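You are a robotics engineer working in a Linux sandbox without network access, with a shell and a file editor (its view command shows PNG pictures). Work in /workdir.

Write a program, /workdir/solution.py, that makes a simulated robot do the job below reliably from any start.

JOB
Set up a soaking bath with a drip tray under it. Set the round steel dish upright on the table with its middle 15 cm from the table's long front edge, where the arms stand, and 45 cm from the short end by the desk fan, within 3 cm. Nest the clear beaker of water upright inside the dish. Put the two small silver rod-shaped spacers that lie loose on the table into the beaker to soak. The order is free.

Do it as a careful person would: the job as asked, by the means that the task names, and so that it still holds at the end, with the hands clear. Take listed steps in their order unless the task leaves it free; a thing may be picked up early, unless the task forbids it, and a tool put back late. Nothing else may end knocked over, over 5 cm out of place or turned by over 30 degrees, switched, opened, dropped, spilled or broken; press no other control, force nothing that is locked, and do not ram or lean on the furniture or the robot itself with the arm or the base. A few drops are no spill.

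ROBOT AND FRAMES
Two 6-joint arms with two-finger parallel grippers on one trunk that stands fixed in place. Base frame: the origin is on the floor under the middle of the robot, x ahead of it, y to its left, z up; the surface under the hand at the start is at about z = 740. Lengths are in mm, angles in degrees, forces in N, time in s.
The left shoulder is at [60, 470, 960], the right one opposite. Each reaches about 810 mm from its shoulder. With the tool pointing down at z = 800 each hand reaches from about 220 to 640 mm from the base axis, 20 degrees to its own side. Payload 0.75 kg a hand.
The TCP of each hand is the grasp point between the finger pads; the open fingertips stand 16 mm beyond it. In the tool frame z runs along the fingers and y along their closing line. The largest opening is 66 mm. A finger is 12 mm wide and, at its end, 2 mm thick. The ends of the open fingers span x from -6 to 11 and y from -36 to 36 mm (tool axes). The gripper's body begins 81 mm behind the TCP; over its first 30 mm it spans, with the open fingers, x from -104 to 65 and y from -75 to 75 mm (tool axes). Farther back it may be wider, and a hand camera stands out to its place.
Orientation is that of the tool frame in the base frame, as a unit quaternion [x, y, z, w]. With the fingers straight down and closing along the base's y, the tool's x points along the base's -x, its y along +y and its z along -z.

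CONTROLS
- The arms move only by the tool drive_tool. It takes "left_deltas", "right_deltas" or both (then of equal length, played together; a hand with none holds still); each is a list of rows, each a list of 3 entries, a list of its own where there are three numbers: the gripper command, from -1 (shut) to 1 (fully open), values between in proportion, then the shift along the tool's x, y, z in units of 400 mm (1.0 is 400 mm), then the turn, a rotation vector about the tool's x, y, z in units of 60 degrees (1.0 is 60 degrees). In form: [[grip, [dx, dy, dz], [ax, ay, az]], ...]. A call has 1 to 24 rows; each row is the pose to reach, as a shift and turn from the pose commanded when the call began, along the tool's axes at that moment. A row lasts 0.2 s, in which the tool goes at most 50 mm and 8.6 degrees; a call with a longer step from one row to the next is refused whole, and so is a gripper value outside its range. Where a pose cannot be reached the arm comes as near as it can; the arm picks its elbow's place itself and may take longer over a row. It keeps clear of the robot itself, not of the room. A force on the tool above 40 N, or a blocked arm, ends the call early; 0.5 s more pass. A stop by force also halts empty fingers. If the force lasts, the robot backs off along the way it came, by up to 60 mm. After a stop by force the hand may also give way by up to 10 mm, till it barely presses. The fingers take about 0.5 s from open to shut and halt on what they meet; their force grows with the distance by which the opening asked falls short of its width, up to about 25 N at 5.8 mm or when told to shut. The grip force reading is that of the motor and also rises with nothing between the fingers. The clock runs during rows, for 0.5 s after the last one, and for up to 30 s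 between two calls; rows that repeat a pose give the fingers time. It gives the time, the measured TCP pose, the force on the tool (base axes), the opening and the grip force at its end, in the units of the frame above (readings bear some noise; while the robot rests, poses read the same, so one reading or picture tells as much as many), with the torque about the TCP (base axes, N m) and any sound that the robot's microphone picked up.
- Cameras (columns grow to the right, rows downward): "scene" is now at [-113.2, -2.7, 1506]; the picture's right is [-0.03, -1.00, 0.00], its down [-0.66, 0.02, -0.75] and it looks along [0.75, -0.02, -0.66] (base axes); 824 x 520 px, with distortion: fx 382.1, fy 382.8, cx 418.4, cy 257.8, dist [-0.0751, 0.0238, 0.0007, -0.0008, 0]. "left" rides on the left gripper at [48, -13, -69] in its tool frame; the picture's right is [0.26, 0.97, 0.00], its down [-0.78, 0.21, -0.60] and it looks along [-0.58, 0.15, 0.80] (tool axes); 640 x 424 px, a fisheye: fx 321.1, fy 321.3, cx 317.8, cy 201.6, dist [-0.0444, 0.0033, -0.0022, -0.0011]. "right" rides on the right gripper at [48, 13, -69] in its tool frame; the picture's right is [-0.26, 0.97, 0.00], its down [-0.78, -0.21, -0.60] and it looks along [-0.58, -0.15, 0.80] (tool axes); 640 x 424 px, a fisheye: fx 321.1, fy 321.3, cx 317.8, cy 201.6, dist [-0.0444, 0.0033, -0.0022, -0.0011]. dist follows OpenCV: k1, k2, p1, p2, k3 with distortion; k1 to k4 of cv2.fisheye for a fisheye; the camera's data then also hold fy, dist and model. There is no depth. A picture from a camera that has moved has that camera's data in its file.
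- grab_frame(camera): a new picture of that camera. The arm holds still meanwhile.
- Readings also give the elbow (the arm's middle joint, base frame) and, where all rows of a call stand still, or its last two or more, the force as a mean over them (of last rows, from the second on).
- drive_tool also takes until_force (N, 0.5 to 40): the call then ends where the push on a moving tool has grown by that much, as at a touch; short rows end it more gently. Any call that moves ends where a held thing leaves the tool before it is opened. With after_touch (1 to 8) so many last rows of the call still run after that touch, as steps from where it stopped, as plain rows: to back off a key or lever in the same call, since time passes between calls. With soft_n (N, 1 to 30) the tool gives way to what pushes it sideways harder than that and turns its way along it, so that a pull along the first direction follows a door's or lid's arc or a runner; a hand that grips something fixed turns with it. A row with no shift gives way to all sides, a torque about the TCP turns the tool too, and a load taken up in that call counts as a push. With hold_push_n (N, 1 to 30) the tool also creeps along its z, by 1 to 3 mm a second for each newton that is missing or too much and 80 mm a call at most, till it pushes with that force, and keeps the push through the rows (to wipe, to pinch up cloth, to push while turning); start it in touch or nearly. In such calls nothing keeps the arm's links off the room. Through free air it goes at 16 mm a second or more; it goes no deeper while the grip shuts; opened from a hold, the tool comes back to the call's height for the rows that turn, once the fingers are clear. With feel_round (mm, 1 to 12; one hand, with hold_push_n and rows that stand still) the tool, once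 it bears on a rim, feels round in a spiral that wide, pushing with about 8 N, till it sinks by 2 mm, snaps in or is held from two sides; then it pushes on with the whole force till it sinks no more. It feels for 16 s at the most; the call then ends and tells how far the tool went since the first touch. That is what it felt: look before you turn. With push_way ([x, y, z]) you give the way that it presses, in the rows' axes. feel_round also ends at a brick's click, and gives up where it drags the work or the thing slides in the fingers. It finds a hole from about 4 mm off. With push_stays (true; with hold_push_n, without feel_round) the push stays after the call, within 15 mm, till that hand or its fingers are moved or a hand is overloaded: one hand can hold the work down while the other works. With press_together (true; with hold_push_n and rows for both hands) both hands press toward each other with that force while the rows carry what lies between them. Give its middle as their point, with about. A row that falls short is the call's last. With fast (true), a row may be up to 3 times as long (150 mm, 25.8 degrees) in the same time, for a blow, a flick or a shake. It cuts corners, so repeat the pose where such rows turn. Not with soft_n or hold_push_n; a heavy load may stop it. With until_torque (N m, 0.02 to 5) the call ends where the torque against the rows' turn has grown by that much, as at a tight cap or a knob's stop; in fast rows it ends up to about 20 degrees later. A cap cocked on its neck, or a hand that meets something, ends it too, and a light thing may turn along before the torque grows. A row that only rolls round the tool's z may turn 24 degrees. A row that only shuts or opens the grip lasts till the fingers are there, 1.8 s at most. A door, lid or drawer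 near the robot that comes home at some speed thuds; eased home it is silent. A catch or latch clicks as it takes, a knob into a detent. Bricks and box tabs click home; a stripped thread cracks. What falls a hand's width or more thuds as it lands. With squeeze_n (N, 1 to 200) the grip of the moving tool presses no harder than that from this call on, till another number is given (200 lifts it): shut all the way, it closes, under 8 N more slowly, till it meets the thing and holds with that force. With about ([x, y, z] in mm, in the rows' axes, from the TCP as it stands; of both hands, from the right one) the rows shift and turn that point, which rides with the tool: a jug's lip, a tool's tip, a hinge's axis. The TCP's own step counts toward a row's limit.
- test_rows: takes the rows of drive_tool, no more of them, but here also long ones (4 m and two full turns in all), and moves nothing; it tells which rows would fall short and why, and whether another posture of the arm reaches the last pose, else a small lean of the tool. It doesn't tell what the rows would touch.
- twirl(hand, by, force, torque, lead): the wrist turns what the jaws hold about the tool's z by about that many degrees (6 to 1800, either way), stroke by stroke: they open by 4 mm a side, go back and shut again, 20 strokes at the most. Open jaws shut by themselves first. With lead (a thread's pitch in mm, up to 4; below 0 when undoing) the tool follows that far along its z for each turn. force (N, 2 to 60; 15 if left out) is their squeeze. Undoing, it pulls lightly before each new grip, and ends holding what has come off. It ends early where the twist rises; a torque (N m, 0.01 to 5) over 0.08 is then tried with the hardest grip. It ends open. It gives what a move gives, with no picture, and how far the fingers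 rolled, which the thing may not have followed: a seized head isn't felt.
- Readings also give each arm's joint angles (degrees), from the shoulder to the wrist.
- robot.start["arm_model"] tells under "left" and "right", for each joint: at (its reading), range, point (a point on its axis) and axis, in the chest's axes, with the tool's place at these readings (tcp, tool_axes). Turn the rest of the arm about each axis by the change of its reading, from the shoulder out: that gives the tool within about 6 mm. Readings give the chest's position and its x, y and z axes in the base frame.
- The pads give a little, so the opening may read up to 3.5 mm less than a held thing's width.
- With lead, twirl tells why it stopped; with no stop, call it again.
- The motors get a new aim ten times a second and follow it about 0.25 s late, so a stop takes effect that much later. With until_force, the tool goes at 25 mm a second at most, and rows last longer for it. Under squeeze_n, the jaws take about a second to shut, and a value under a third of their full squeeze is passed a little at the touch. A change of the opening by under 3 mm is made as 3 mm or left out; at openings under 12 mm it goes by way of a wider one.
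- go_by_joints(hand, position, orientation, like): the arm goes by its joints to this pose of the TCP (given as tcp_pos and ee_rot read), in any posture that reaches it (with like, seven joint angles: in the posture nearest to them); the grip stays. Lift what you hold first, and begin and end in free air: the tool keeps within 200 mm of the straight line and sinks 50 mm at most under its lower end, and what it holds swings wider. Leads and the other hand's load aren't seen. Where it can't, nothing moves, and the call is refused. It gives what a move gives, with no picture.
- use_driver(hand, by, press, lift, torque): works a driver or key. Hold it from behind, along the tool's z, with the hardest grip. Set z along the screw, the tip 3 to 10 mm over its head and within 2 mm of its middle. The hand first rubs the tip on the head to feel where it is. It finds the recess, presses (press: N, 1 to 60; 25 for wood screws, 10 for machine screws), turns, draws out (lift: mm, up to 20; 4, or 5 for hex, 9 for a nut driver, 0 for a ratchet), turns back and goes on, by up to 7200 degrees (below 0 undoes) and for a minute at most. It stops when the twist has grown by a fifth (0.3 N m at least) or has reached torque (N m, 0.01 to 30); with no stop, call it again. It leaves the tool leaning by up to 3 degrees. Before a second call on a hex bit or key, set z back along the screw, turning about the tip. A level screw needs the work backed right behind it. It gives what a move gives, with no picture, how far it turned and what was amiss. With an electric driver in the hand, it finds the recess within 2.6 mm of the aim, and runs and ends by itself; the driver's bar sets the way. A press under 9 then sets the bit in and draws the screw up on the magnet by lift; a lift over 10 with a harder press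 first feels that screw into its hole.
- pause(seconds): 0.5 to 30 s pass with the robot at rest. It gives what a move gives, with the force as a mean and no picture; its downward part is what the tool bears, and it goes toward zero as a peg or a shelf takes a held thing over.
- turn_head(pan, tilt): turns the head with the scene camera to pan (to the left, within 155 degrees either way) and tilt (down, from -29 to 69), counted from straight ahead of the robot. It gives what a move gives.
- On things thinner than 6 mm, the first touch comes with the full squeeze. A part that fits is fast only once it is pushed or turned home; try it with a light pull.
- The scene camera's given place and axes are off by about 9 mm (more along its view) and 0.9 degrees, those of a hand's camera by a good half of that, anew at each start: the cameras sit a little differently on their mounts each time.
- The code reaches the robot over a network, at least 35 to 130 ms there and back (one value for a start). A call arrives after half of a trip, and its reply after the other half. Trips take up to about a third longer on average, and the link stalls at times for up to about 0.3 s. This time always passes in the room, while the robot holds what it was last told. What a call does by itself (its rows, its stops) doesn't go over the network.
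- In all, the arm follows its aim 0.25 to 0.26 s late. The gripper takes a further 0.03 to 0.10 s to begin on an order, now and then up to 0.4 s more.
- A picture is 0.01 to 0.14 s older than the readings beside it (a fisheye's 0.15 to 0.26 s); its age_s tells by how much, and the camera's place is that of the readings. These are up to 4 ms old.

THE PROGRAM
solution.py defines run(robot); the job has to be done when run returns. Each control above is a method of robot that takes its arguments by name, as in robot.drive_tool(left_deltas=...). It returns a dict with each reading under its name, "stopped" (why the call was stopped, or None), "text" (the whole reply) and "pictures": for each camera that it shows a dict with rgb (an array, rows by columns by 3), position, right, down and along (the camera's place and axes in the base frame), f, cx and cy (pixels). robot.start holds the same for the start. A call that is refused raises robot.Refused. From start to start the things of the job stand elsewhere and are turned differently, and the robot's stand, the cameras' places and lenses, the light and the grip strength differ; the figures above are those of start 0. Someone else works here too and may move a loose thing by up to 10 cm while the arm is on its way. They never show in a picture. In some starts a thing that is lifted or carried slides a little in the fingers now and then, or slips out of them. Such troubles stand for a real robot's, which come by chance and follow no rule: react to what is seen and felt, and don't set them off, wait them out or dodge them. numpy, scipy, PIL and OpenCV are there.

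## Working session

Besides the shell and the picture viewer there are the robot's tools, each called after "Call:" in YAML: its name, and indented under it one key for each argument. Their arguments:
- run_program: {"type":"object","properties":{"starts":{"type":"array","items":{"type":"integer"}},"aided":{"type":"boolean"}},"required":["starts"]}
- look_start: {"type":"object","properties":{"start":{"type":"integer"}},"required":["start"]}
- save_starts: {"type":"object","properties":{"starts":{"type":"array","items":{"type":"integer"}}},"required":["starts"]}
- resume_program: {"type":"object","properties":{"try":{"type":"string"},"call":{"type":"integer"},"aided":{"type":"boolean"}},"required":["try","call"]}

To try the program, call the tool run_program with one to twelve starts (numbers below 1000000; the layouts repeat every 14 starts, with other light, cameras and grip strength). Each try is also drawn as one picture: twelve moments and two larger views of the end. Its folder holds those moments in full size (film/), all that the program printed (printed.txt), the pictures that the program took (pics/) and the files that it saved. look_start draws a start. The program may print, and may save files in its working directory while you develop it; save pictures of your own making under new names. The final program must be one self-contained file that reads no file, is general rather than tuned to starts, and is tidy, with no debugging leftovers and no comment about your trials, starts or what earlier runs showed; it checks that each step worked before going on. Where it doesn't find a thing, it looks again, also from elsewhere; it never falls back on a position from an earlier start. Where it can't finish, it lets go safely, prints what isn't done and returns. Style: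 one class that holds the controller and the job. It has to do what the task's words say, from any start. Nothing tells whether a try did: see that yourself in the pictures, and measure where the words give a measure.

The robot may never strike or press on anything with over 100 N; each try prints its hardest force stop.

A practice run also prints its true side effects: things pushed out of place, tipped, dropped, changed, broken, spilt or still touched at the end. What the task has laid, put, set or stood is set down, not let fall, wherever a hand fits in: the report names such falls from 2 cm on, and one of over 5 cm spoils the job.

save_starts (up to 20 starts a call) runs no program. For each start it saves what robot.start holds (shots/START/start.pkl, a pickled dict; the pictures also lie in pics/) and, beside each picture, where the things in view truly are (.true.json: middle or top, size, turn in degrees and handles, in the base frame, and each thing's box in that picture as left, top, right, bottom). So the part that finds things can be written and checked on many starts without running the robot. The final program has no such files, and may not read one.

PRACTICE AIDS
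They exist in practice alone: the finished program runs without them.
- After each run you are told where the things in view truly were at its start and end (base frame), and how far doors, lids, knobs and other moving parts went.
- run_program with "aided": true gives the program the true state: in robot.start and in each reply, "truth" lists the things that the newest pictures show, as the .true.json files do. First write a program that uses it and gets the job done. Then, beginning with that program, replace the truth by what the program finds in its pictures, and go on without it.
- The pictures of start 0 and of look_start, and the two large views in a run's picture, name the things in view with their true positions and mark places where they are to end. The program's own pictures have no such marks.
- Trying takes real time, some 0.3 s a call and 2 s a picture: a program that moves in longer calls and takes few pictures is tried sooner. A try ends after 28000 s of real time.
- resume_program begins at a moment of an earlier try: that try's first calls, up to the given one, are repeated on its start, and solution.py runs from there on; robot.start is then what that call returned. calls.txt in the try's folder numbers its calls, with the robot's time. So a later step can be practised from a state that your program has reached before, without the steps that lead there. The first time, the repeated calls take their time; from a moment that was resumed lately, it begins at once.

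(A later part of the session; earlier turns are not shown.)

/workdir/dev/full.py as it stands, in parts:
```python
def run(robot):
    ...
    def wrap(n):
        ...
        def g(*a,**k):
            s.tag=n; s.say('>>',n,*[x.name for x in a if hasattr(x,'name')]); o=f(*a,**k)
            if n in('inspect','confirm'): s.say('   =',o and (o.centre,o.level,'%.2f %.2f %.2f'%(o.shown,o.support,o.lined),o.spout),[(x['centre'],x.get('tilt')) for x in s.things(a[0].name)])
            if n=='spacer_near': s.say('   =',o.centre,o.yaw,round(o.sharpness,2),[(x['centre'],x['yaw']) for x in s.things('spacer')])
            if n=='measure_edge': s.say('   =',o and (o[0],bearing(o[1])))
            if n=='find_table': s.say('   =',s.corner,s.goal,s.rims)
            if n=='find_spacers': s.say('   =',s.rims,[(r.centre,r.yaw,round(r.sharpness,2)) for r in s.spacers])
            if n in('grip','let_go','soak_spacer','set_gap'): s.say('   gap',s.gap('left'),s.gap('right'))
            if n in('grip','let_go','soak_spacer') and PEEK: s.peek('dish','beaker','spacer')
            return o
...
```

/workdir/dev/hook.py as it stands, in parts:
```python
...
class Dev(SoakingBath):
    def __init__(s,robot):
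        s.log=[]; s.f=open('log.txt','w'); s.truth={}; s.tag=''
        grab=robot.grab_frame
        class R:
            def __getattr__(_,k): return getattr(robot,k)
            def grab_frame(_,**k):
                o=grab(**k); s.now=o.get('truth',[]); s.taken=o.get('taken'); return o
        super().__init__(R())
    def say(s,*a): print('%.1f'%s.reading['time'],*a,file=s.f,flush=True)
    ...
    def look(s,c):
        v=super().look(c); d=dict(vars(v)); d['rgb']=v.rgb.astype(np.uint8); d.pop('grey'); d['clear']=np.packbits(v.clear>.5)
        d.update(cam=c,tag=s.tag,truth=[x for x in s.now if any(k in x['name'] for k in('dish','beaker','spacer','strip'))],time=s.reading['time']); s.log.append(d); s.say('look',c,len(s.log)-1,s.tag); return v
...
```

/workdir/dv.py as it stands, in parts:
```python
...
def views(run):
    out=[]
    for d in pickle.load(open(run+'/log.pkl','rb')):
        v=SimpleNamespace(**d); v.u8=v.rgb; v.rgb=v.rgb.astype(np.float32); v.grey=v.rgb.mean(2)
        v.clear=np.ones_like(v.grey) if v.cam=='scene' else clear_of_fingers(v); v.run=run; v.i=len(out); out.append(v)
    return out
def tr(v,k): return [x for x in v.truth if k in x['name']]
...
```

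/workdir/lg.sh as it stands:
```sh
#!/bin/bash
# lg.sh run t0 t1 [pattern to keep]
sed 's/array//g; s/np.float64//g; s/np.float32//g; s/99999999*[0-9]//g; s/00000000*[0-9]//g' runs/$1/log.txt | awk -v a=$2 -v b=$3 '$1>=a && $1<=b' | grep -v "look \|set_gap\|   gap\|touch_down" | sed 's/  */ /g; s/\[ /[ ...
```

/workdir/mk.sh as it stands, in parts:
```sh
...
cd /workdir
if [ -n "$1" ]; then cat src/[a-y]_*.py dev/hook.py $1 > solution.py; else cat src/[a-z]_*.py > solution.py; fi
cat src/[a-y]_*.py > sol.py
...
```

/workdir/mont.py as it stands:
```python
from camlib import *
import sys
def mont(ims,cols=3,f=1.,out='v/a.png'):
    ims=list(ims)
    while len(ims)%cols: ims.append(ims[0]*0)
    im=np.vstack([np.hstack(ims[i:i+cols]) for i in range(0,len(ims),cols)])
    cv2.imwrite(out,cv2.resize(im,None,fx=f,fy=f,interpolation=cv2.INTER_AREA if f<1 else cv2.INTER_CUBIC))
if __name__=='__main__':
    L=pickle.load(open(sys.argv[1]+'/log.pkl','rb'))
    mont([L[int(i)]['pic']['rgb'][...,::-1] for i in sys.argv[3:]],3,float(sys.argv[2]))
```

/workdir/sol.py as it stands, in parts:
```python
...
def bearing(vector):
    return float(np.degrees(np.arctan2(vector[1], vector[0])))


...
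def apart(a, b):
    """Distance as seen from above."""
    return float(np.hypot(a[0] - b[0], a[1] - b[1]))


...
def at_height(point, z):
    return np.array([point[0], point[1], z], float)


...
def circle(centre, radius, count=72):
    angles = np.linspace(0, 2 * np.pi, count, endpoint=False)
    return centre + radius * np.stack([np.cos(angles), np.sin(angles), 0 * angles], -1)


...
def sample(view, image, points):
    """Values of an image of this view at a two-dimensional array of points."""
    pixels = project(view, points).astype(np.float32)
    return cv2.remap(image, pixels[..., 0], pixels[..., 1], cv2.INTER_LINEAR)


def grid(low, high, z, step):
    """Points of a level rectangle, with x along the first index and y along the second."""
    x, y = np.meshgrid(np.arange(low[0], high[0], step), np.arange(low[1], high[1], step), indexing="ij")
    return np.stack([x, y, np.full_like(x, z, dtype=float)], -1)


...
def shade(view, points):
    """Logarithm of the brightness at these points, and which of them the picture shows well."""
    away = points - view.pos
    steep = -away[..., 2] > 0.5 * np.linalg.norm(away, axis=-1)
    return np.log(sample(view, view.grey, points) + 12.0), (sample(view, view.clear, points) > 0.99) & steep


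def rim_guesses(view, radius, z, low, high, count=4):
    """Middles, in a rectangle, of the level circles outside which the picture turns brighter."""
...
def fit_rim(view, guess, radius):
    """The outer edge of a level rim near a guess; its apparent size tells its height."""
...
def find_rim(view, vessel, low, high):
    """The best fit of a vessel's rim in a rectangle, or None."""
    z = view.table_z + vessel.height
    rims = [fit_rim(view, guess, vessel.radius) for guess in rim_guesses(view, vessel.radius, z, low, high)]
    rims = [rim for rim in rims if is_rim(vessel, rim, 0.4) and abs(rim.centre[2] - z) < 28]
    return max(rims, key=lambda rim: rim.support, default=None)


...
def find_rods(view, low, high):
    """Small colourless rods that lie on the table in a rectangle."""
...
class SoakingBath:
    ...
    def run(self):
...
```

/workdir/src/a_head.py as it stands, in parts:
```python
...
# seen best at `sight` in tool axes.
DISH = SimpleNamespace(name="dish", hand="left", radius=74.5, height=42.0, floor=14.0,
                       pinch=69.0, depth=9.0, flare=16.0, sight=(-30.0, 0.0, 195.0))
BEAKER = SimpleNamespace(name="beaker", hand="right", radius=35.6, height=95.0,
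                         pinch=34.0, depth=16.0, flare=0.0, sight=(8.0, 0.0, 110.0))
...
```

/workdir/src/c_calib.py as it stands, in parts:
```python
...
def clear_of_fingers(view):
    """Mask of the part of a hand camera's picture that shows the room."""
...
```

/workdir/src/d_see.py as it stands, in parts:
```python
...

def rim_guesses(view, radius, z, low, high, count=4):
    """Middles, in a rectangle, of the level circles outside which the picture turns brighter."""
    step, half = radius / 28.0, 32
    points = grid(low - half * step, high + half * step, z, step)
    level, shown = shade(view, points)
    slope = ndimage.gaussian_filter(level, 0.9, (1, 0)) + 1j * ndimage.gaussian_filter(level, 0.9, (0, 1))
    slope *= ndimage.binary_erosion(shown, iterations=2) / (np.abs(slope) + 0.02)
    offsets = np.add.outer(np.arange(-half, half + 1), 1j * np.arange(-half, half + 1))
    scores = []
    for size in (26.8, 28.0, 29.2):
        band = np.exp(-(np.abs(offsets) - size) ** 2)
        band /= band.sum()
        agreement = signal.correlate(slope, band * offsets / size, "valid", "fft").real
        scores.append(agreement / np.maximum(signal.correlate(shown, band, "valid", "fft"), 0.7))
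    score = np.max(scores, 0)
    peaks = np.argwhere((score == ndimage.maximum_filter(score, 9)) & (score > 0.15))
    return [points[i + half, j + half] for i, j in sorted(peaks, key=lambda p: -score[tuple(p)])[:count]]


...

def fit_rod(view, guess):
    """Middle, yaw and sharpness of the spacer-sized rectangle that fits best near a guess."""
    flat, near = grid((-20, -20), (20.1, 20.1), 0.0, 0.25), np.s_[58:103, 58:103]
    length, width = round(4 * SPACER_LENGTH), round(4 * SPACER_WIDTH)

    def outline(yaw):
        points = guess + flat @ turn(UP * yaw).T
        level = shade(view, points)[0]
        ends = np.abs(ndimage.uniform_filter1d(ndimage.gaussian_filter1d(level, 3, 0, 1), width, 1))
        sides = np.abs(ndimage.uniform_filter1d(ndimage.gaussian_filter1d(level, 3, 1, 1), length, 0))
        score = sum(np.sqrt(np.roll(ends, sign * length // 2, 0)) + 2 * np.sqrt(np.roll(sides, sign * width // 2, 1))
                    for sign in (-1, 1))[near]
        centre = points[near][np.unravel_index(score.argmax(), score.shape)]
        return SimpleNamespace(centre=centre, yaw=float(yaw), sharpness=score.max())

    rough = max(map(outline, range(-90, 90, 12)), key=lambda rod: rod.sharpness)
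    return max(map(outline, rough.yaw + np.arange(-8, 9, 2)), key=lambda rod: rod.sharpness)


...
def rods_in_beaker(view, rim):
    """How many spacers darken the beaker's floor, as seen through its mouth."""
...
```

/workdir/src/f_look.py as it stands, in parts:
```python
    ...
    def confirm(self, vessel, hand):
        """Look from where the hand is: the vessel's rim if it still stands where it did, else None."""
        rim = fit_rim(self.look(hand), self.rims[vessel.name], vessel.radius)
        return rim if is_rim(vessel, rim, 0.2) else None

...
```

View /workdir/v/a.png

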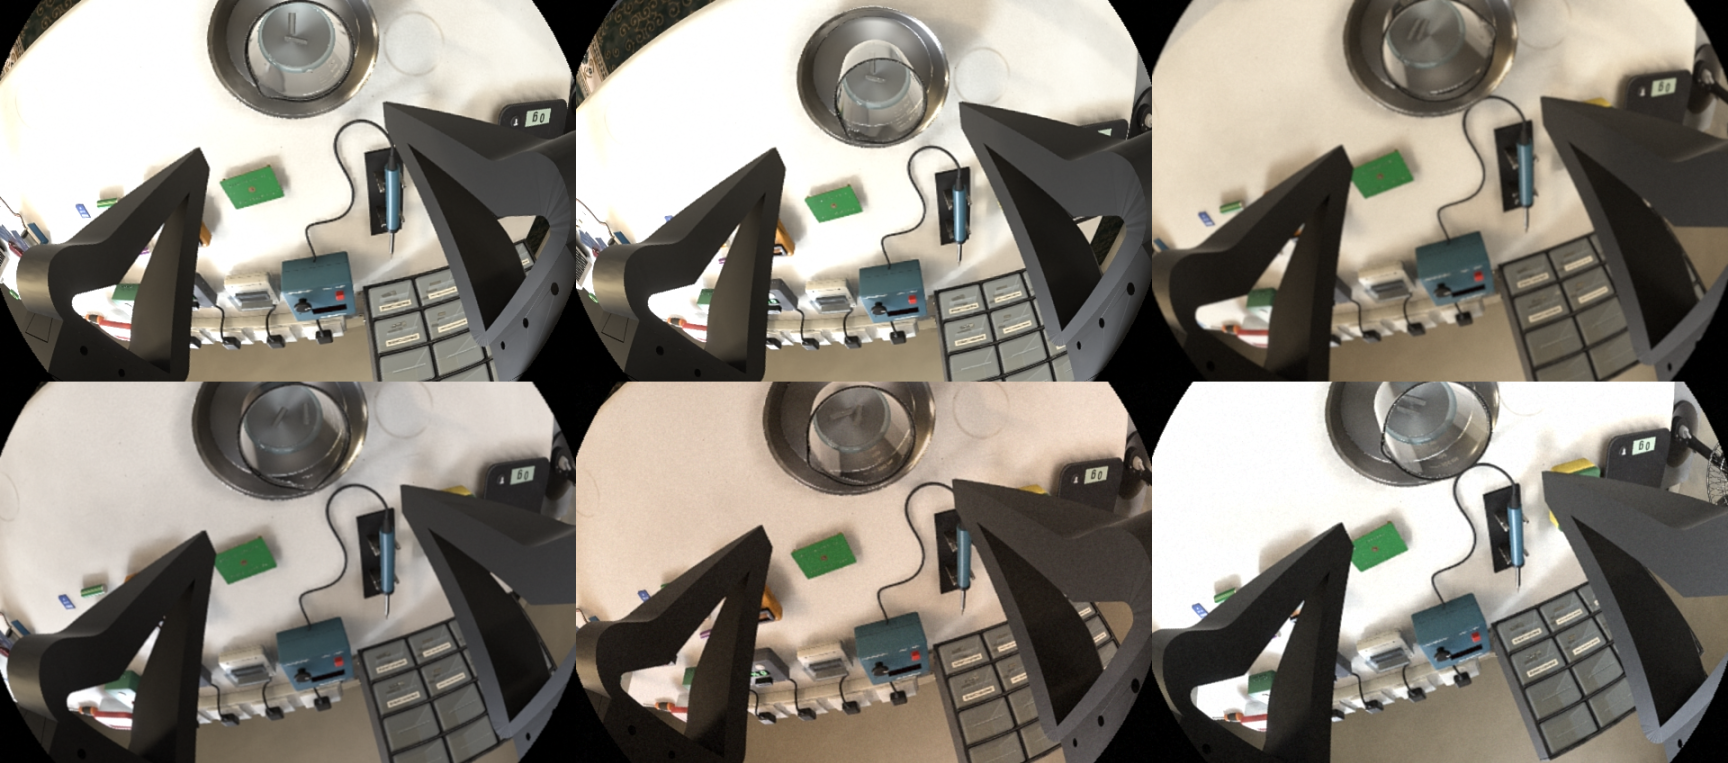

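```bash
cd /workdir && cat > t11.py <<'E'
from dv import *
S=[]
for r in (1,4,5,3,11):
    V=views(f'runs/010_start{r}')
    c=[v for v in V if v.tag=='inspect' and any(b['centre'][2]>795 for b in tr(v,'beaker'))]
    for v in c[:3]+c[-1:]:
        v.true=at_height(tr(v,'beaker')[0]['centre'],849); S.append(v)
pickle.dump([{k:x for k,x in vars(v).items() if k not in('rgb','grey','clear')} for v in S],open('v/nested.pkl','wb'))
for v in S:
    f=fit_rim(v,v.true,BEAKER.radius)
    g=rim_guesses(v,BEAKER.radius,835,v.true[:2]-150,v.true[:2]+150)
    print(v.run[5:],v.i,v.cam,f.centre-v.true,'%.2f %.2f %.2f'%(f.shown,f.support,f.lined),[round(apart(x,v.true)) for x in g])
E
python3 t11.py
```

```text
010_start1 155 right [-1.8 -1.  -0.4] 1.00 0.88 0.77 [119, 11, 106, 35]
010_start1 156 right [-1.7  0.1 -1. ] 0.83 0.75 0.70 [18, 114, 124, 27]
010_start1 157 right [-1.1 -4.3  1.2] 0.38 0.34 0.28 [58, 68, 115, 109]
010_start1 249 left [-5.4 -5.2  1.1] 1.00 0.82 0.32 [44, 41, 5, 78]
010_start4 43 right [-10.4  -3.6  19.3] 1.00 0.53 0.09 [14, 35, 142, 48]
010_start4 44 right [3.6 5.2 5.2] 0.89 0.34 0.03 [22, 17, 104, 144]
010_start4 45 right [ 52.8  36.1 -78.7] 0.00 0.00 0.00 [144, 68, 98, 126]
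010_start4 140 left [-17.4  -5.5  33. ] 1.00 0.49 0.11 [157, 19, 24, 144]
010_start5 43 right [-5.4 -3.5  3.3] 1.00 0.75 0.48 [107, 58, 101, 156]
010_start5 44 right [-4.6 -3.   2.5] 0.85 0.72 0.63 [13, 104, 34, 119]
010_start5 45 right [-20.2  -4.9  20.2] 0.48 0.47 0.40 [104, 76, 97, 133]
010_start5 129 left [-1.9  2.6  0. ] 1.00 0.86 0.72 [71, 14, 81, 88]
010_start3 43 right [-0.7 -3.5 -3.3] 1.00 0.87 0.62 [167, 178, 42, 59]
010_start3 44 right [-1.3 -2.3 -3. ] 0.88 0.75 0.68 [14, 15, 109, 7]
010_start3 45 left [-2.5  4.   4.7] 1.00 0.94 0.82 [75, 41, 19, 18]
010_start3 45 left [-2.5  4.   4.7] 1.00 0.94 0.82 [75, 41, 19, 18]
010_start11 79 right [-6.2  5.2 -2.6] 1.00 0.87 0.73 [139, 54, 0, 42]
010_start11 80 right [-6.4  5.3 -1. ] 0.81 0.72 0.65 [91, 3, 34, 115]
010_start11 81 left [-1.3 -0.5  0.5] 1.00 0.92 0.82 [43, 24, 162, 57]
010_start11 81 left [-1.3 -0.5  0.5] 1.00 0.92 0.82 [43, 24, 162, 57]
```

```bash
cd /workdir && cat > t12.py <<'E'
from dv import *
def load(f):
    out=[]
    for d in pickle.load(open(f,'rb')):
        v=SimpleNamespace(**d); v.rgb=v.u8.astype(np.float32); v.grey=v.rgb.mean(2); v.clear=clear_of_fingers(v); out.append(v)
    return out
if __name__=='__main__':
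    S=load('v/nested.pkl')
    ims=[]
    for i in (0,1,4,5,7,9,11,13,17,18):
        v=S[i]; P=grid(v.true[:2]-70,v.true[:2]+70,849,0.4)
        ims.append(sample(v,v.u8,P)[::-1,::-1,::-1].copy())
    mont(ims,5,1)
E
python3 t12.py
```

```text
(no output)
```

View /workdir/v/a.png

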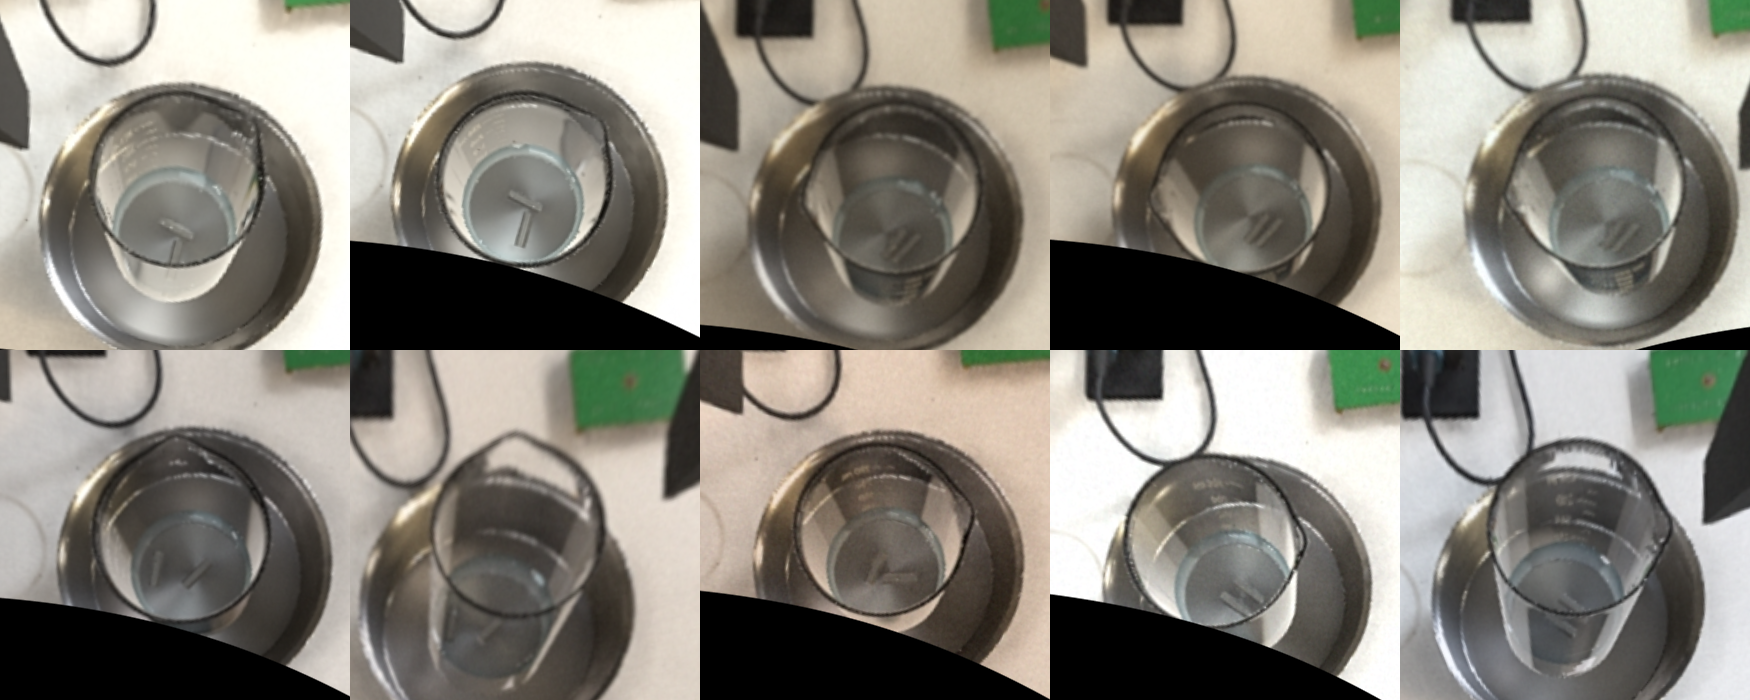

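```bash
cd /workdir && cat > t13.py <<'E'
from dv import *
import collections
S=[]
for run in sorted(glob.glob('runs/00[679]_*')+glob.glob('runs/010_*')):
    try: V=views(run)
    except Exception as e: print(run,e); continue
    seen=set(); n=0
    for v in V:
        if v.cam=='scene' or v.tag=='calibrate': continue
        key=(v.cam,)+tuple(np.round(v.pos/15))+tuple(np.round(np.ravel([b['centre'] for b in tr(v,'beaker')])/10))
        if key in seen: continue
        seen.add(key); n+=1
        S.append({k:x for k,x in vars(v).items() if k not in('rgb','grey','clear')})
    print(run,len(V),n,collections.Counter(v.tag for v in V).most_common(4))
pickle.dump(S,open('v/all.pkl','wb'))
E
python3 t13.py; ls -la v/all.pkl
```

```text
runs/006_start5 23 22 [('cal', 8), ('survey', 4), ('dish', 3), ('edge', 2)]
runs/007_start0 23 22 [('cal', 8), ('survey', 4), ('dish', 3), ('edge', 2)]
runs/007_start1 25 24 [('cal', 8), ('survey', 4), ('spacer', 4), ('dish', 3)]
runs/007_start2 24 23 [('cal', 8), ('survey', 4), ('dish', 3), ('spacer', 3)]
runs/007_start3 24 23 [('cal', 8), ('survey', 4), ('dish', 3), ('spacer', 3)]
runs/007_start4 9 8 [('cal', 8), ('scene', 1)]
runs/007_start6 24 23 [('cal', 8), ('survey', 4), ('dish', 3), ('spacer', 3)]
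runs/007_start7 24 23 [('cal', 8), ('survey', 4), ('dish', 3), ('spacer', 3)]
runs/009_start0 65 49 [('find_spacers', 24), ('inspect', 12), ('take_spacer', 10), ('calibrate', 8)]
runs/010_start1 250 84 [('inspect', 115), ('find_spacers', 102), ('measure_edge', 9), ('calibrate', 8)]
runs/010_start11 82 56 [('find_spacers', 36), ('inspect', 15), ('calibrate', 9), ('confirm', 8)]
runs/010_start3 46 37 [('inspect', 12), ('calibrate', 8), ('confirm', 8), ('find_table', 6)]
runs/010_start4 141 59 [('inspect', 107), ('calibrate', 8), ('confirm', 8), ('find_table', 6)]
runs/010_start5 130 59 [('inspect', 96), ('calibrate', 8), ('confirm', 8), ('find_table', 6)]
-rw-r--r-- 1 agent agent 417532533 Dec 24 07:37 v/all.pkl
```

```bash
cd /workdir && cat > t14.py <<'E'
from dv import *
import sys,collections,time
def each(f='v/all.pkl'):
    for d in pickle.load(open(f,'rb')):
        if d['tag']=='cal': continue
        v=SimpleNamespace(**d); v.rgb=v.u8.astype(np.float32); v.grey=v.rgb.mean(2); v.clear=clear_of_fingers(v)
        if not hasattr(v,'table_z'): v.table_z=740.
        yield v

def line_guesses(view, radius, z, low, high, count=4):
    step, half = radius / 28.0, 32
    points = grid(low - half * step, high + half * step, z, step)
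    level, shown = shade(view, points)
    xx, xy, yy = (ndimage.gaussian_filter(level, 1.0, order) for order in ((2, 0), (1, 1), (0, 2)))
    bend = xx - yy + 2j * xy
    bend *= (xx + yy > 0) * ndimage.binary_erosion(shown, iterations=2) / (np.abs(bend) + 0.02)
    offsets = np.add.outer(np.arange(-half, half + 1), 1j * np.arange(-half, half + 1))
    scores = []
    for size in (25.8,27.0, 28.2, 29.4):
        band = np.exp(-(np.abs(offsets) - size) ** 2)
        band /= band.sum()
        agreement = signal.correlate(bend, band * (offsets / size) ** 2, "valid", "fft").real
        scores.append(agreement / np.maximum(signal.correlate(shown, band, "valid", "fft"), 0.7))
    score = np.max(scores, 0)
    peaks = np.argwhere((score == ndimage.maximum_filter(score, 9)) & (score > 0.15))
    return [points[i + half, j + half] for i, j in sorted(peaks, key=lambda p: -score[tuple(p)])[:count]]

def fit_line(view, guess, radius):
    outward, offsets = circle(np.zeros(3), 1.0, 120), np.arange(-26.0, 26.1, 0.25)
    basis, centre, size = np.c_[outward[:, :2], np.ones(120)], np.array(guess, float), radius
    steps = np.mgrid[-9:10, -9:10, -9:10].reshape(3, -1).T
    for stride, blur in ((min(1.0, radius / 50), 3.0), (0.3, 2.0), (0.1, 2.0)):
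        level, shown = shade(view, centre + (size + offsets)[:, None, None] * outward)
        soft = ndimage.gaussian_filter(level, (blur, 0.6), mode=("nearest", "wrap"))
        line = (np.minimum(np.roll(soft, 9, 0), np.roll(soft, -9, 0)) - soft) * ndimage.minimum_filter1d(shown, 21, 0)
        merit = np.maximum(line, 0.0) / (np.abs(line) + 0.08)
        rows = np.round(len(offsets) // 2 + 4 * stride * steps @ basis.T).astype(int)
        best = stride * steps[merit[rows, np.arange(120)].sum(1).argmax()]
        centre, size = centre + [best[0], best[1], 0.0], size + best[2]
    on_rim = merit[np.abs(offsets) < 0.6].max(0) > 0.35
    shown = shown[np.abs(offsets) < 4.0].all(0)
    return SimpleNamespace(view=view, centre=view.pos + (centre - view.pos) * radius / size, level=centre,
        shown=shown.mean(), support=(on_rim & shown).mean())
if __name__=='__main__':
  rows=[]
  for v in each():
    b=tr(v,'beaker'); true=at_height(b[0]['centre'],b[0]['foot_top_z'][1]) if b else None
    vis=shade(v,circle(true,35.6)[None])[1].mean() if b else 0
    lo,hi=np.array([200,-630.]),np.array([640,410.])
    old=find_rim(v,BEAKER,lo,hi)
    fits=[fit_line(v,g,34.6) for g in line_guesses(v,35.6,835,lo,hi)]
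    rows.append((v.run,v.i,v.tag,vis,true,old and (old.centre,old.shown,old.lined),[(f.centre,f.shown,f.support) for f in fits],v.pos))
  pickle.dump(rows,open('v/rows.pkl','wb'))
E
time python3 t14.py
cat > t15.py <<'E'
import pickle,numpy as np
np.set_printoptions(precision=1,suppress=True)
rows=pickle.load(open('v/rows.pkl','rb'))
good=[];bad=[];miss=[];omiss=0;n=0
for run,i,tag,vis,true,old,fits,pos in rows:
    hit=False
    for c,sh,su in fits:
        if abs(c[2]-842)>35: continue
        if true is not None and np.hypot(*(c-true)[:2])<22: 
            if not hit: good.append((*(c-true),sh,su,true[2],np.linalg.norm(pos-true)))
            hit=True
        else: bad.append((su,sh,run[5:],i,tag,c,true))
    if vis>.7:
        n+=1; omiss+=old is None
        if not hit: miss.append((run[5:],i,tag,round(vis,2),true,old is not None))
g=np.array(good); print(n,'old missed',omiss,'new missed',len(miss)); [print(m) for m in miss[:20]]
for sel,name in((g[:,5]<840,'table'),(g[:,5]>840,'nested')):
    h=g[sel&(g[:,3]>.7)]; print(name,len(h),'med',np.median(h[:,:3],0),'sd',h[:,:3].std(0),'ratio pct',np.round(np.percentile(h[:,4]/h[:,3],[0,2,10,50]),2).tolist())
bad.sort(key=lambda b:-b[0]); [print(round(b[0],2),round(b[1],2),*b[2:]) for b in bad[:14]]
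E
python3 t15.py
```

```text
118 old missed 30 new missed 1
('010_start4', 39, 'inspect', np.float64(0.76), array([ 293., -243.,  835.]), False)
table 69 med [-4.1 -0.6 -1. ] sd [2.  3.6 1.9] ratio pct [0.71, 0.76, 0.91, 0.93]
nested 35 med [-3.5 -2.8 -0.9] sd [1.8 4.3 3.1] ratio pct [0.68, 0.74, 0.84, 0.91]
0.6 0.8 007_start6 11 dish [352.  133.6 868.3] [ 293. -244.  835.]
0.52 1.0 007_start3 19 beaker [ 298.9 -295.   840.4] [ 412. -278.  835.]
0.51 1.0 007_start0 20 over [ 305.3 -273.2  816.9] [ 437. -201.  835.]
0.51 1.0 007_start0 20 over [ 305.8 -273.1  817.3] [ 437. -201.  835.]
0.51 1.0 009_start0 60 inspect [388.7 -53.5 872.9] [ 355. -375.  835.]
0.5 1.0 007_start0 19 beaker [ 293.3 -255.1  812.7] [ 437. -201.  835.]
0.49 1.0 007_start0 19 beaker [ 294.8 -245.5  813.6] [ 437. -201.  835.]
0.48 1.0 010_start3 41 confirm [ 285.2 -462.4  817.2] [ 409. -399.  835.]
0.46 1.0 007_start0 19 beaker [ 281.3 -290.5  814.5] [ 437. -201.  835.]
0.45 0.82 010_start5 9 find_table [219.4 242.8 818.9] [ 508. -238.  835.]
0.44 1.0 010_start1 174 inspect [354.  -16.8 852.8] [388. -24. 849.]
0.44 0.55 010_start4 39 inspect [ 277.6 -226.4  859.3] [ 293. -243.  835.]
0.44 0.72 010_start5 25 confirm [ 309.9 -262.8  834.1] [ 508. -238.  835.]
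0.43 0.92 009_start0 62 confirm [ 253.7 -433.   818.3] [ 355. -375.  835.]
real	3m46.240s
user	5m52.420s
sys	0m36.214s
```

```bash
cd /workdir && python3 - <<'E'
import re
p='src/d_see.py'; s=open(p).read()
a=s.index('def rim_guesses'); b=s.index('def fit_rod')
new='''def rim_guesses(view, vessel, z, low, high, count=4):
    """Middles, in a rectangle, of level circles like a vessel's rim: a dark line, or a dark disc's edge."""
    step, half = vessel.radius / 28.0, 32
    points = grid(low - half * step, high + half * step, z, step)
    level, shown = shade(view, points)
    offsets = np.add.outer(np.arange(-half, half + 1), 1j * np.arange(-half, half + 1))
    if vessel.clear:
        xx, xy, yy = (ndimage.gaussian_filter(level, 1.0, order) for order in ((2, 0), (1, 1), (0, 2)))
        facing, power, sizes = (xx - yy + 2j * xy) * (xx + yy > 0), 2, (25.8, 27.0, 28.2, 29.4, 30.4)
    else:
        x, y = (ndimage.gaussian_filter(level, 0.9, order) for order in ((1, 0), (0, 1)))
        facing, power, sizes = x + 1j * y, 1, (26.8, 28.0, 29.2)
    facing *= ndimage.binary_erosion(shown, iterations=2) / (np.abs(facing) + 0.02)
    scores = []
    for size in sizes:
        band = np.exp(-(np.abs(offsets) - size) ** 2)
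        band /= band.sum()
        agreement = signal.correlate(facing, band * (offsets / size) ** power, "valid", "fft").real
        scores.append(agreement / np.maximum(signal.correlate(shown, band, "valid", "fft"), 0.7))
    score = np.max(scores, 0)
    peaks = np.argwhere((score == ndimage.maximum_filter(score, 9)) & (score > 0.15))
    return [points[i + half, j + half] for i, j in sorted(peaks, key=lambda p: -score[tuple(p)])[:count]]


def rim_merit(vessel, level, shown, blur):
    """How much each spot on lines that cross a rim outward, in steps of 0.25 mm, looks like that rim."""
    if vessel.clear:
        soft = ndimage.gaussian_filter(level, (0.8 * blur, 0.6), mode=("nearest", "wrap"))
        line = np.minimum(np.roll(soft, 9, 0), np.roll(soft, -9, 0)) - soft
        return np.maximum(line, 0.0) * ndimage.minimum_filter1d(shown, 21, 0) / (np.abs(line) + 0.1)
    rise = 4 * ndimage.gaussian_filter(level, (blur, 0.6), (1, 0), mode=("nearest", "wrap"))
    rise *= ndimage.minimum_filter1d(shown, 13, 0)
    beyond = np.roll(ndimage.maximum_filter1d(np.abs(rise), 15, 0), -19, 0)
    return np.maximum(rise, 0.0) / (np.abs(rise) + 1.5 * beyond + 0.05)


def fit_rim(view, vessel, guess):
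    """A vessel's level rim near a guess; its apparent size tells its height."""
    outward, offsets = circle(np.zeros(3), 1.0, 120), np.arange(-26.0, 26.1, 0.25)
    basis, centre, size = np.c_[outward[:, :2], np.ones(120)], np.array(guess, float), vessel.radius
    steps = np.mgrid[-9:10, -9:10, -9:10].reshape(3, -1).T
    for stride, blur in ((min(1.0, size / 50), 4.0), (0.3, 2.5), (0.1, 2.5)):
        level, shown = shade(view, centre + (size + offsets)[:, None, None] * outward)
        merit = rim_merit(vessel, level, shown, blur)
        rows = np.round(len(offsets) // 2 + 4 * stride * steps @ basis.T).astype(int)
        best = stride * steps[merit[rows, np.arange(120)].sum(1).argmax()]
        centre, size = centre + [best[0], best[1], 0.0], size + best[2]
    on_rim = merit[np.abs(offsets) < 0.6].max(0) > 0.3
    shown = shown[np.abs(offsets) < 4.0].all(0)
    bulge = level[np.abs(offsets - 0.25) <= 0.75].mean(0) - level[np.abs(offsets - 3.5) <= 1.5].min(0)
    bulge = ndimage.uniform_filter1d(shown * bulge, 3, mode="wrap")
    return SimpleNamespace(
        view=view, centre=view.pos + (centre - view.pos) * vessel.radius / size, level=centre,
        shown=shown.mean(), support=(on_rim & shown).mean(),
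        spout=bearing(outward[bulge.argmax()]) if vessel.clear and bulge.max() > 0.25 else None)


def is_rim(vessel, rim, least):
    """Whether a fit shows this vessel along at least this share of its rim, and along most of what is in view."""
    return rim.support >= max(least, (0.63 if vessel.clear else 0.55) * rim.shown)


def find_rim(view, vessel, low, high):
    """The best fit of a vessel's rim in a rectangle, or None."""
    z = view.table_z + vessel.height
    rims = [fit_rim(view, vessel, guess) for guess in rim_guesses(view, vessel, z, low, high)]
    rims = [rim for rim in rims if is_rim(vessel, rim, 0.4) and abs(rim.centre[2] - z) < 28]
    return max(rims, key=lambda rim: rim.support, default=None)


'''
s=s[:a]+new+s[b:]; open(p,'w').write(s)
p='src/a_head.py'; s=open(p).read()
s=s.replace('radius=74.5, height=42.0, floor=14.0,','radius=74.5, height=42.0, floor=14.0, clear=False,').replace('radius=35.6, height=95.0,','radius=34.7, height=95.0, clear=True,')
open(p,'w').write(s)
p='src/f_look.py'; s=open(p).read()
s=s.replace('fit_rim(self.look(hand), self.rims[vessel.name], vessel.radius)','fit_rim(self.look(hand), vessel, self.rims[vessel.name])'); open(p,'w').write(s)
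p='dev/full.py'; s=open(p).read()
s=s.replace("'%.2f %.2f %.2f'%(o.shown,o.support,o.lined)","'%.2f %.2f'%(o.shown,o.support)"); open(p,'w').write(s)
p='dev/hook.py'; s=open(p).read()
s=s.replace("""        super().__init__(R())""","""            def drive_tool(_,**k):
                o=robot.drive_tool(**k)
                if o['stopped']: s.say('STOPPED',s.tag,o['stopped'][:150],o['left_wrist_force'],o['right_wrist_force'],'t',o['time'])
                return o
        super().__init__(R())""")
open(p,'w').write(s)
E
./mk.sh dev/full.py
cat > t16.py <<'E'
from dv import *
from t14 import each
ims=[];keep=[]
for v in each():
    b=tr(v,'beaker')
    if not b or v.tag not in('inspect','beaker') or v.cam!='right' or b[0]['centre'][2]>795: continue
    true=at_height(b[0]['centre'],835)
    if apart(v.pos,true)>75 or v.pos[2]>1030: continue
    r=fit_rim(v,BEAKER,true)
    n=sum(apart(x['centre'],true)<33 for x in tr(v,'spacer'))
    P=grid(r.centre[:2]-40,r.centre[:2]+40,r.centre[2]-95+7,0.4)
    im=sample(v,v.u8,P)[::-1,::-1,::-1].copy()
    cv2.putText(im,f'{v.run[8:]} {v.i} n{n} {rods_in_beaker(v,r.centre):.2f}',(2,12),0,.42,(0,0,255),1); ims.append(im); v.n=n; v.rim=r.centre
    keep.append({k:x for k,x in vars(v).items() if k not in('rgb','grey','clear')})
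pickle.dump(keep,open('v/inb.pkl','wb'))
print(len(ims)); mont(ims[:32],8,1.1)
E
python3 t16.py
```

```text
35Traceback (most recent call last):
  File "/workdir/t16.py", line 16, in <module>
    print(len(ims)); mont(ims[:32],8,1.1)
                     ~~~~^^^^^^^^^^^^^^^^
  File "/workdir/mont.py", line 6, in mont
    im=np.vstack([np.hstack(ims[i:i+cols]) for i in range(0,len(ims),cols)])
    return _nx.concatenate(arrs, 0, dtype=dtype, casting=casting)
           ~~~~~~~~~~~~~~~^^^^^^^^^^^^^^^^^^^^^^^^^^^^^^^^^^^^^^^
ValueError: all the input array dimensions except for the concatenation axis must match exactly, but along dimension 1, the array at index 0 has size 1600 and the array at index 1 has size 1601
```

View /workdir/v/a.png

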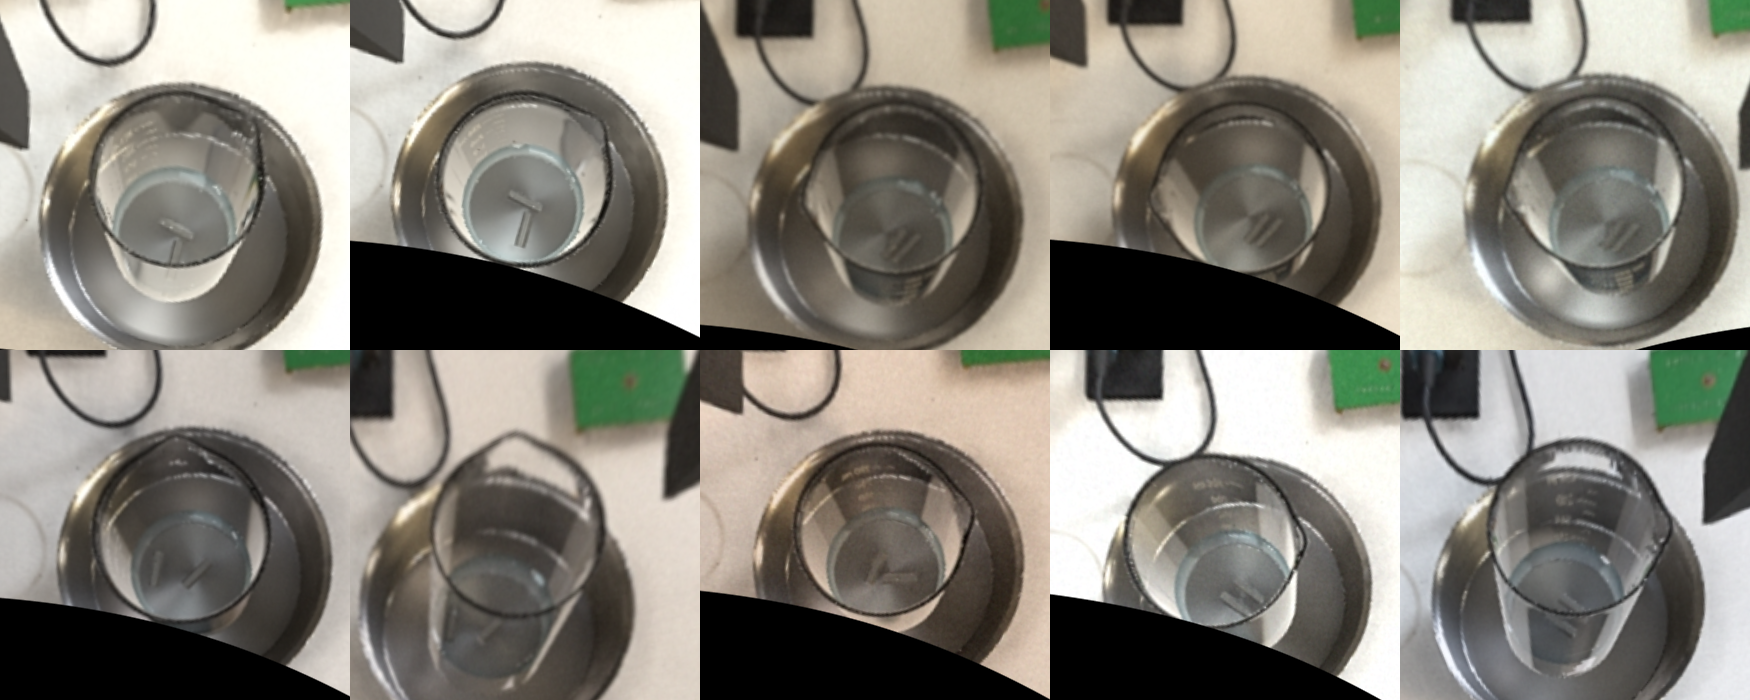

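```bash
cd /workdir && cat > t17.py <<'E'
from dv import *
from t14 import each
ims=[]
for v in each('v/inb.pkl'):
    P=grid(v.rim[:2]-40,v.rim[:2]+41,v.rim[2]-95+7,0.4)[:200,:200]
    im=sample(v,v.u8,P)[::-1,::-1,::-1].copy()
    cv2.putText(im,f'{v.run[8:]} {v.i} n{v.n} {rods_in_beaker(v,v.rim):.2f}',(2,12),0,.42,(0,0,255),1); ims.append(im)
mont(ims[-32:],8,1.1)
E
python3 t17.py
```

```text
(no output)
```

View /workdir/v/a.png

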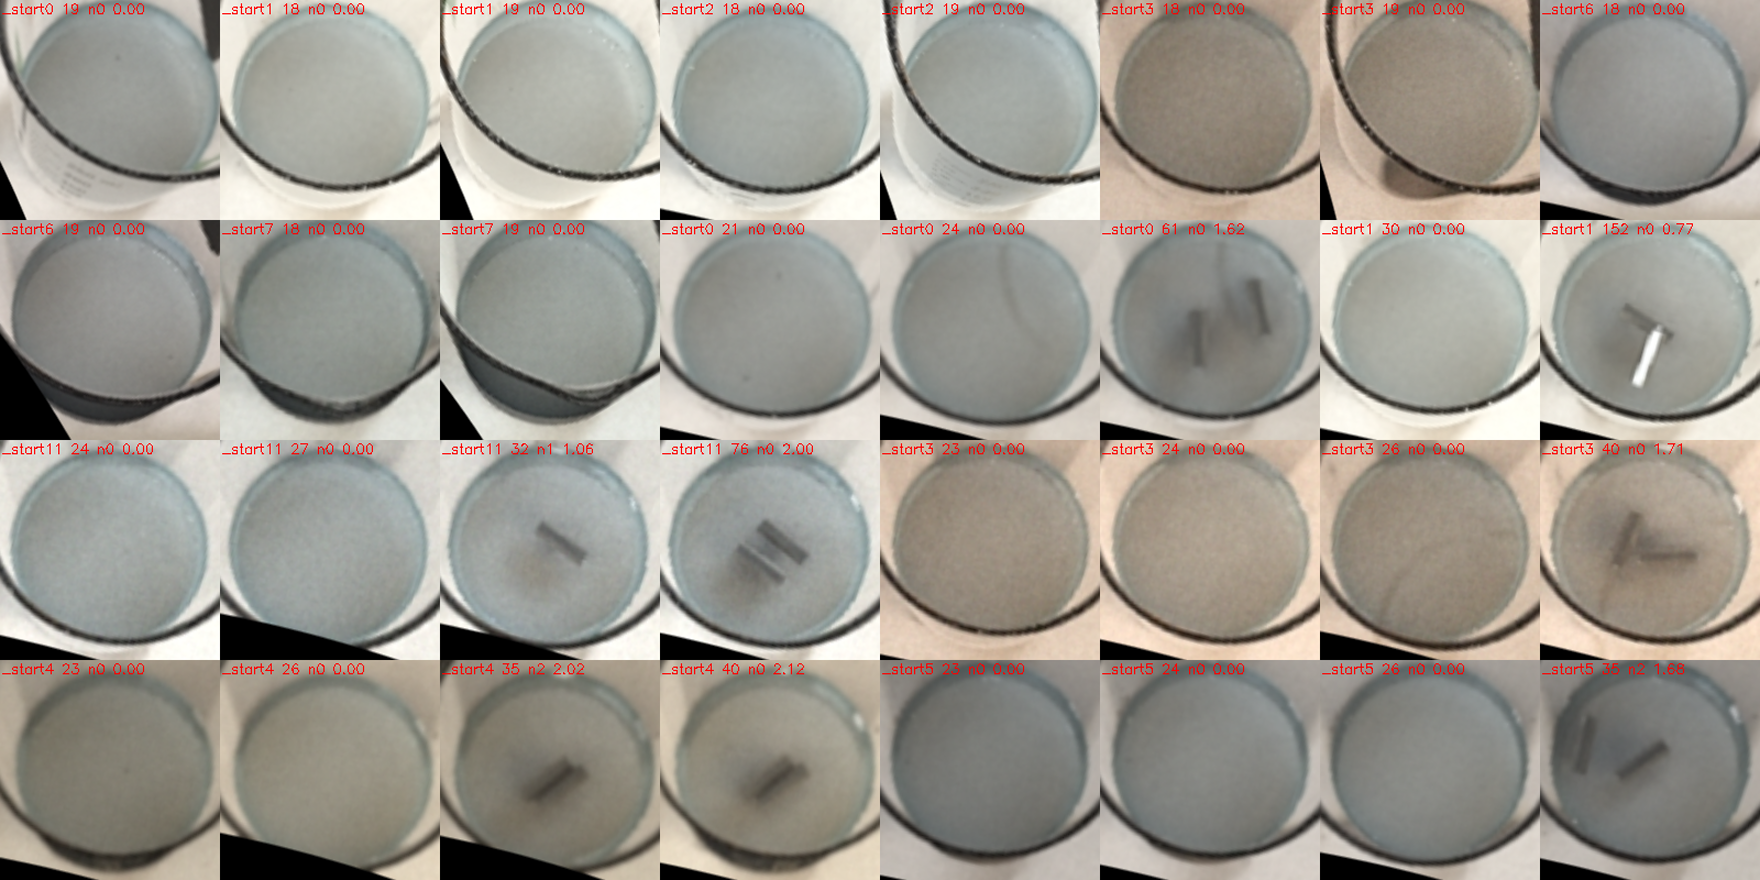

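```bash
cd /workdir && ./lg.sh 010_start11 40 260 " = |TRUE|stopped|>> (grip|let_go|carry|rec|find)" 230 | sed "s/('dish', [^)]*), //" | head -60
```

```text
40.0 = (([447.7, 198.8, 782.7]), ([447.9, 198.8, 782. ]), '0.96 0.88 0.11', 114.0) [([450.0, 200.0, 761.0], 0)]
53.8 >> find_spacers
67.0 = {'dish': ([447.7, 198.8, 782.7]), 'beaker': ([490.8, -253.2, 835. ])} [(([450.3, -169.6, 742.8]), 54.0, (1.11))]
72.4 = (([493. , -254.1, 833.5]), ([492.7, -254. , 835. ]), '0.91 0.85 0.85', -99.) [([497.0, -258.0, 787.0], 0)]
75.2 = (([493. , -253.8, 832.5]), ([492.8, -253.8, 833.5]), '0.86 0.79 0.79', -99.) [([497.0, -258.0, 787.0], 0)]
75.2 >> carry beaker
81.0 = (([498.2, -253.4, 834.3]), ([498.9, -253.9, 832.5]), '0.51 0.51 0.51', None) [([497.0, -258.0, 787.0], 0)]
84.6 >> grip
86.0 TRUE [('beaker', [497.0, -258.0, 788.0], 86.0, 0), ('spacer', [458.0, -174.0, 743.0], 52.0, 0), ('spacer', [554.0, -154.0, 743.0], 38.0, 0)]
90.0 >> let_go
100.7 TRUE [('beaker', [438.0, -325.0, 787.0], 86.0, 0), ('spacer', [458.0, -174.0, 743.0], 52.0, 0), ('spacer', [554.0, -154.0, 743.0], 38.0, 0)]
106.1 = (([434.3, -321. , 834. ]), ([434.4, -321.1, 833.5]), '0.78 0.72 0.72', -99.) [([438.0, -325.0, 787.0], 0)]
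109.8 = [451.8 -173.3 741.2] 52.0 1.21 [([458.0, -174.0, 743.0], 52.0), ([554.0, -154.0, 743.0], 38.0)]
112.1 = [455. -172.8 741.2] 60.0 1.2 [([458.0, -174.0, 743.0], 52.0), ([554.0, -154.0, 743.0], 38.0)]
117.8 >> grip
119.2 TRUE [('beaker', [438.0, -325.0, 787.0], 86.0, 0), ('spacer', [456.0, -169.0, 743.0], 53.0, 28), ('spacer', [554.0, -154.0, 743.0], 38.0, 0)]
126.6 = (([434.8, -324.5, 835.5]), ([435.3, -324.2, 834. ]), '0.62 0.57 0.57', -93.) [([438.0, -325.0, 787.0], 0)]
128.6 = (([435.9, -324.5, 835.1]), ([435.6, -324.7, 835.5]), '0.45 0.40 0.40', -96.) [([438.0, -325.0, 787.0], 0)]
136.7 TRUE [('beaker', [438.0, -325.0, 787.0], 86.0, 0), ('spacer', [442.0, -328.0, 747.0], 54.0, 120), ('spacer', [554.0, -154.0, 743.0], 38.0, 0)]
141.4 = (([433.4, -321.1, 834.1]), ([433.6, -321.2, 833.5]), '0.82 0.77 0.77', -96.) [([438.0, -325.0, 787.0], 0)]
141.4 >> recover
141.4 >> find_spacers
174.4 = {'dish': ([447.7, 198.8, 782.7]), 'beaker': ([433.4, -321.1, 834.1])} [(([545.9, -150.1, 741.2]), 38.0, (1.09))]
180.7 = (([434. , -321.5, 834. ]), ([434.1, -321.5, 833.5]), '0.88 0.81 0.81', -99.) [([438.0, -325.0, 787.0], 0)]
183.8 = [548.3 -152.1 741.7] 36.0 1.17 [([442.0, -328.0, 747.0], 54.0), ([554.0, -154.0, 743.0], 38.0)]
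186.0 = [550. -153.4 741.7] 32.0 1.02 [([442.0, -328.0, 747.0], 54.0), ([554.0, -154.0, 743.0], 38.0)]
191.9 >> grip
193.3 >> recover
196.0 >> find_spacers
228.5 = {'dish': ([447.7, 198.8, 782.7]), 'beaker': ([434. , -321.5, 834. ])} [(([492.4, -216.6, 741.7]), 40.0, (1.34))]
234.8 = (([433.8, -321.2, 834. ]), ([433.8, -321.2, 834. ]), '0.86 0.79 0.79', -99.) [([438.0, -325.0, 787.0], 0)]
238.0 = [497. -218.5 741.7] 38.0 1.21 [([442.0, -328.0, 747.0], 54.0), ([503.0, -220.0, 743.0], 37.0)]
240.2 = [499. -218.2 741.7] 36.0 1.17 [([442.0, -328.0, 747.0], 54.0), ([503.0, -220.0, 743.0], 37.0)]
245.7 >> grip
247.1 TRUE [('beaker', [438.0, -325.0, 787.0], 86.0, 0), ('spacer', [442.0, -328.0, 747.0], 54.0, 120), ('spacer', [499.0, -212.0, 744.0], 40.0, 32)]
254.4 = (([434.4, -323.2, 835.2]), ([434.9, -323. , 834. ]), '0.60 0.54 0.54', -93.) [([438.0, -325.0, 787.0], 0)]
256.4 = (([434.7, -323.9, 835.6]), ([434.9, -323.8, 835.2]), '0.45 0.40 0.40', -96.) [([438.0, -325.0, 787.0], 0)]
```

```bash
cd /workdir && cat > t18.py <<'E'
from dv import *
V=views('runs/010_start11')
ims=[]
t=np.array([554-5,-154+3,743.])
for v in V:
    if v.tag=='find_spacers' and v.time<175:
        sh=shade(v,t[None,None])[1][0,0]
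        rods=find_rods(v,np.array([300,-600.]),np.array([640,400.]))
        print(v.i,v.pos,sh,[(r.centre[:2],round(r.sharpness,2)) for r in rods])
        if sh:
            im=sample(v,v.u8,grid(t[:2]-50,t[:2]+50,743,.4))[::-1,::-1,::-1].copy(); cv2.putText(im,str(v.i),(2,14),0,.5,(0,0,255),1); ims.append(im)
mont(ims,6,1)
E
python3 t18.py
```

```text
18 [ 278.6 -101.8 1047.5] True [(array([ 447.6, -170.8]), np.float32(1.05))]
19 [ 377.8 -101.2 1044.8] True [(array([ 449.1, -170.9]), np.float32(1.08))]
20 [ 444.8 -125.9 1037.6] True []
21 [ 479.1 -302.3 1041.3] True []
22 [ 378.8 -303.7 1046.8] False [(array([ 450.2, -169.5]), np.float32(1.11))]
23 [ 278.1 -301.  1047.9] False []
33 [ 278.9 -100.7 1044.7] True []
34 [ 377.  -101.1 1046.4] True []
35 [ 445.5 -124.2 1037.8] True [(array([ 461.9, -337.4]), np.float32(0.75)), (array([ 545.9, -150. ]), np.float32(1.09))]
36 [ 477.5 -301.7 1043.5] True []
37 [ 380.1 -303.5 1049.1] False []
38 [ 277.7 -301.1 1048.4] False []
39 [ 310.  -504.2 1046.4] False []
40 [ 412.5 -506.2 1045.8] False []
41 [ 513.2 -504.3 1045.4] False []
42 [ 513.1 -235.5 1048.2] True []
43 [ 414.8 -238.7 1043.3] True []
44 [ 311.7 -235.3 1049.2] True []
45 [ 310.8  -16.8 1047.9] False []
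46 [ 383.7  -47.5 1033.1] True []
47 [ 452.5  -70.  1018.7] True []
```

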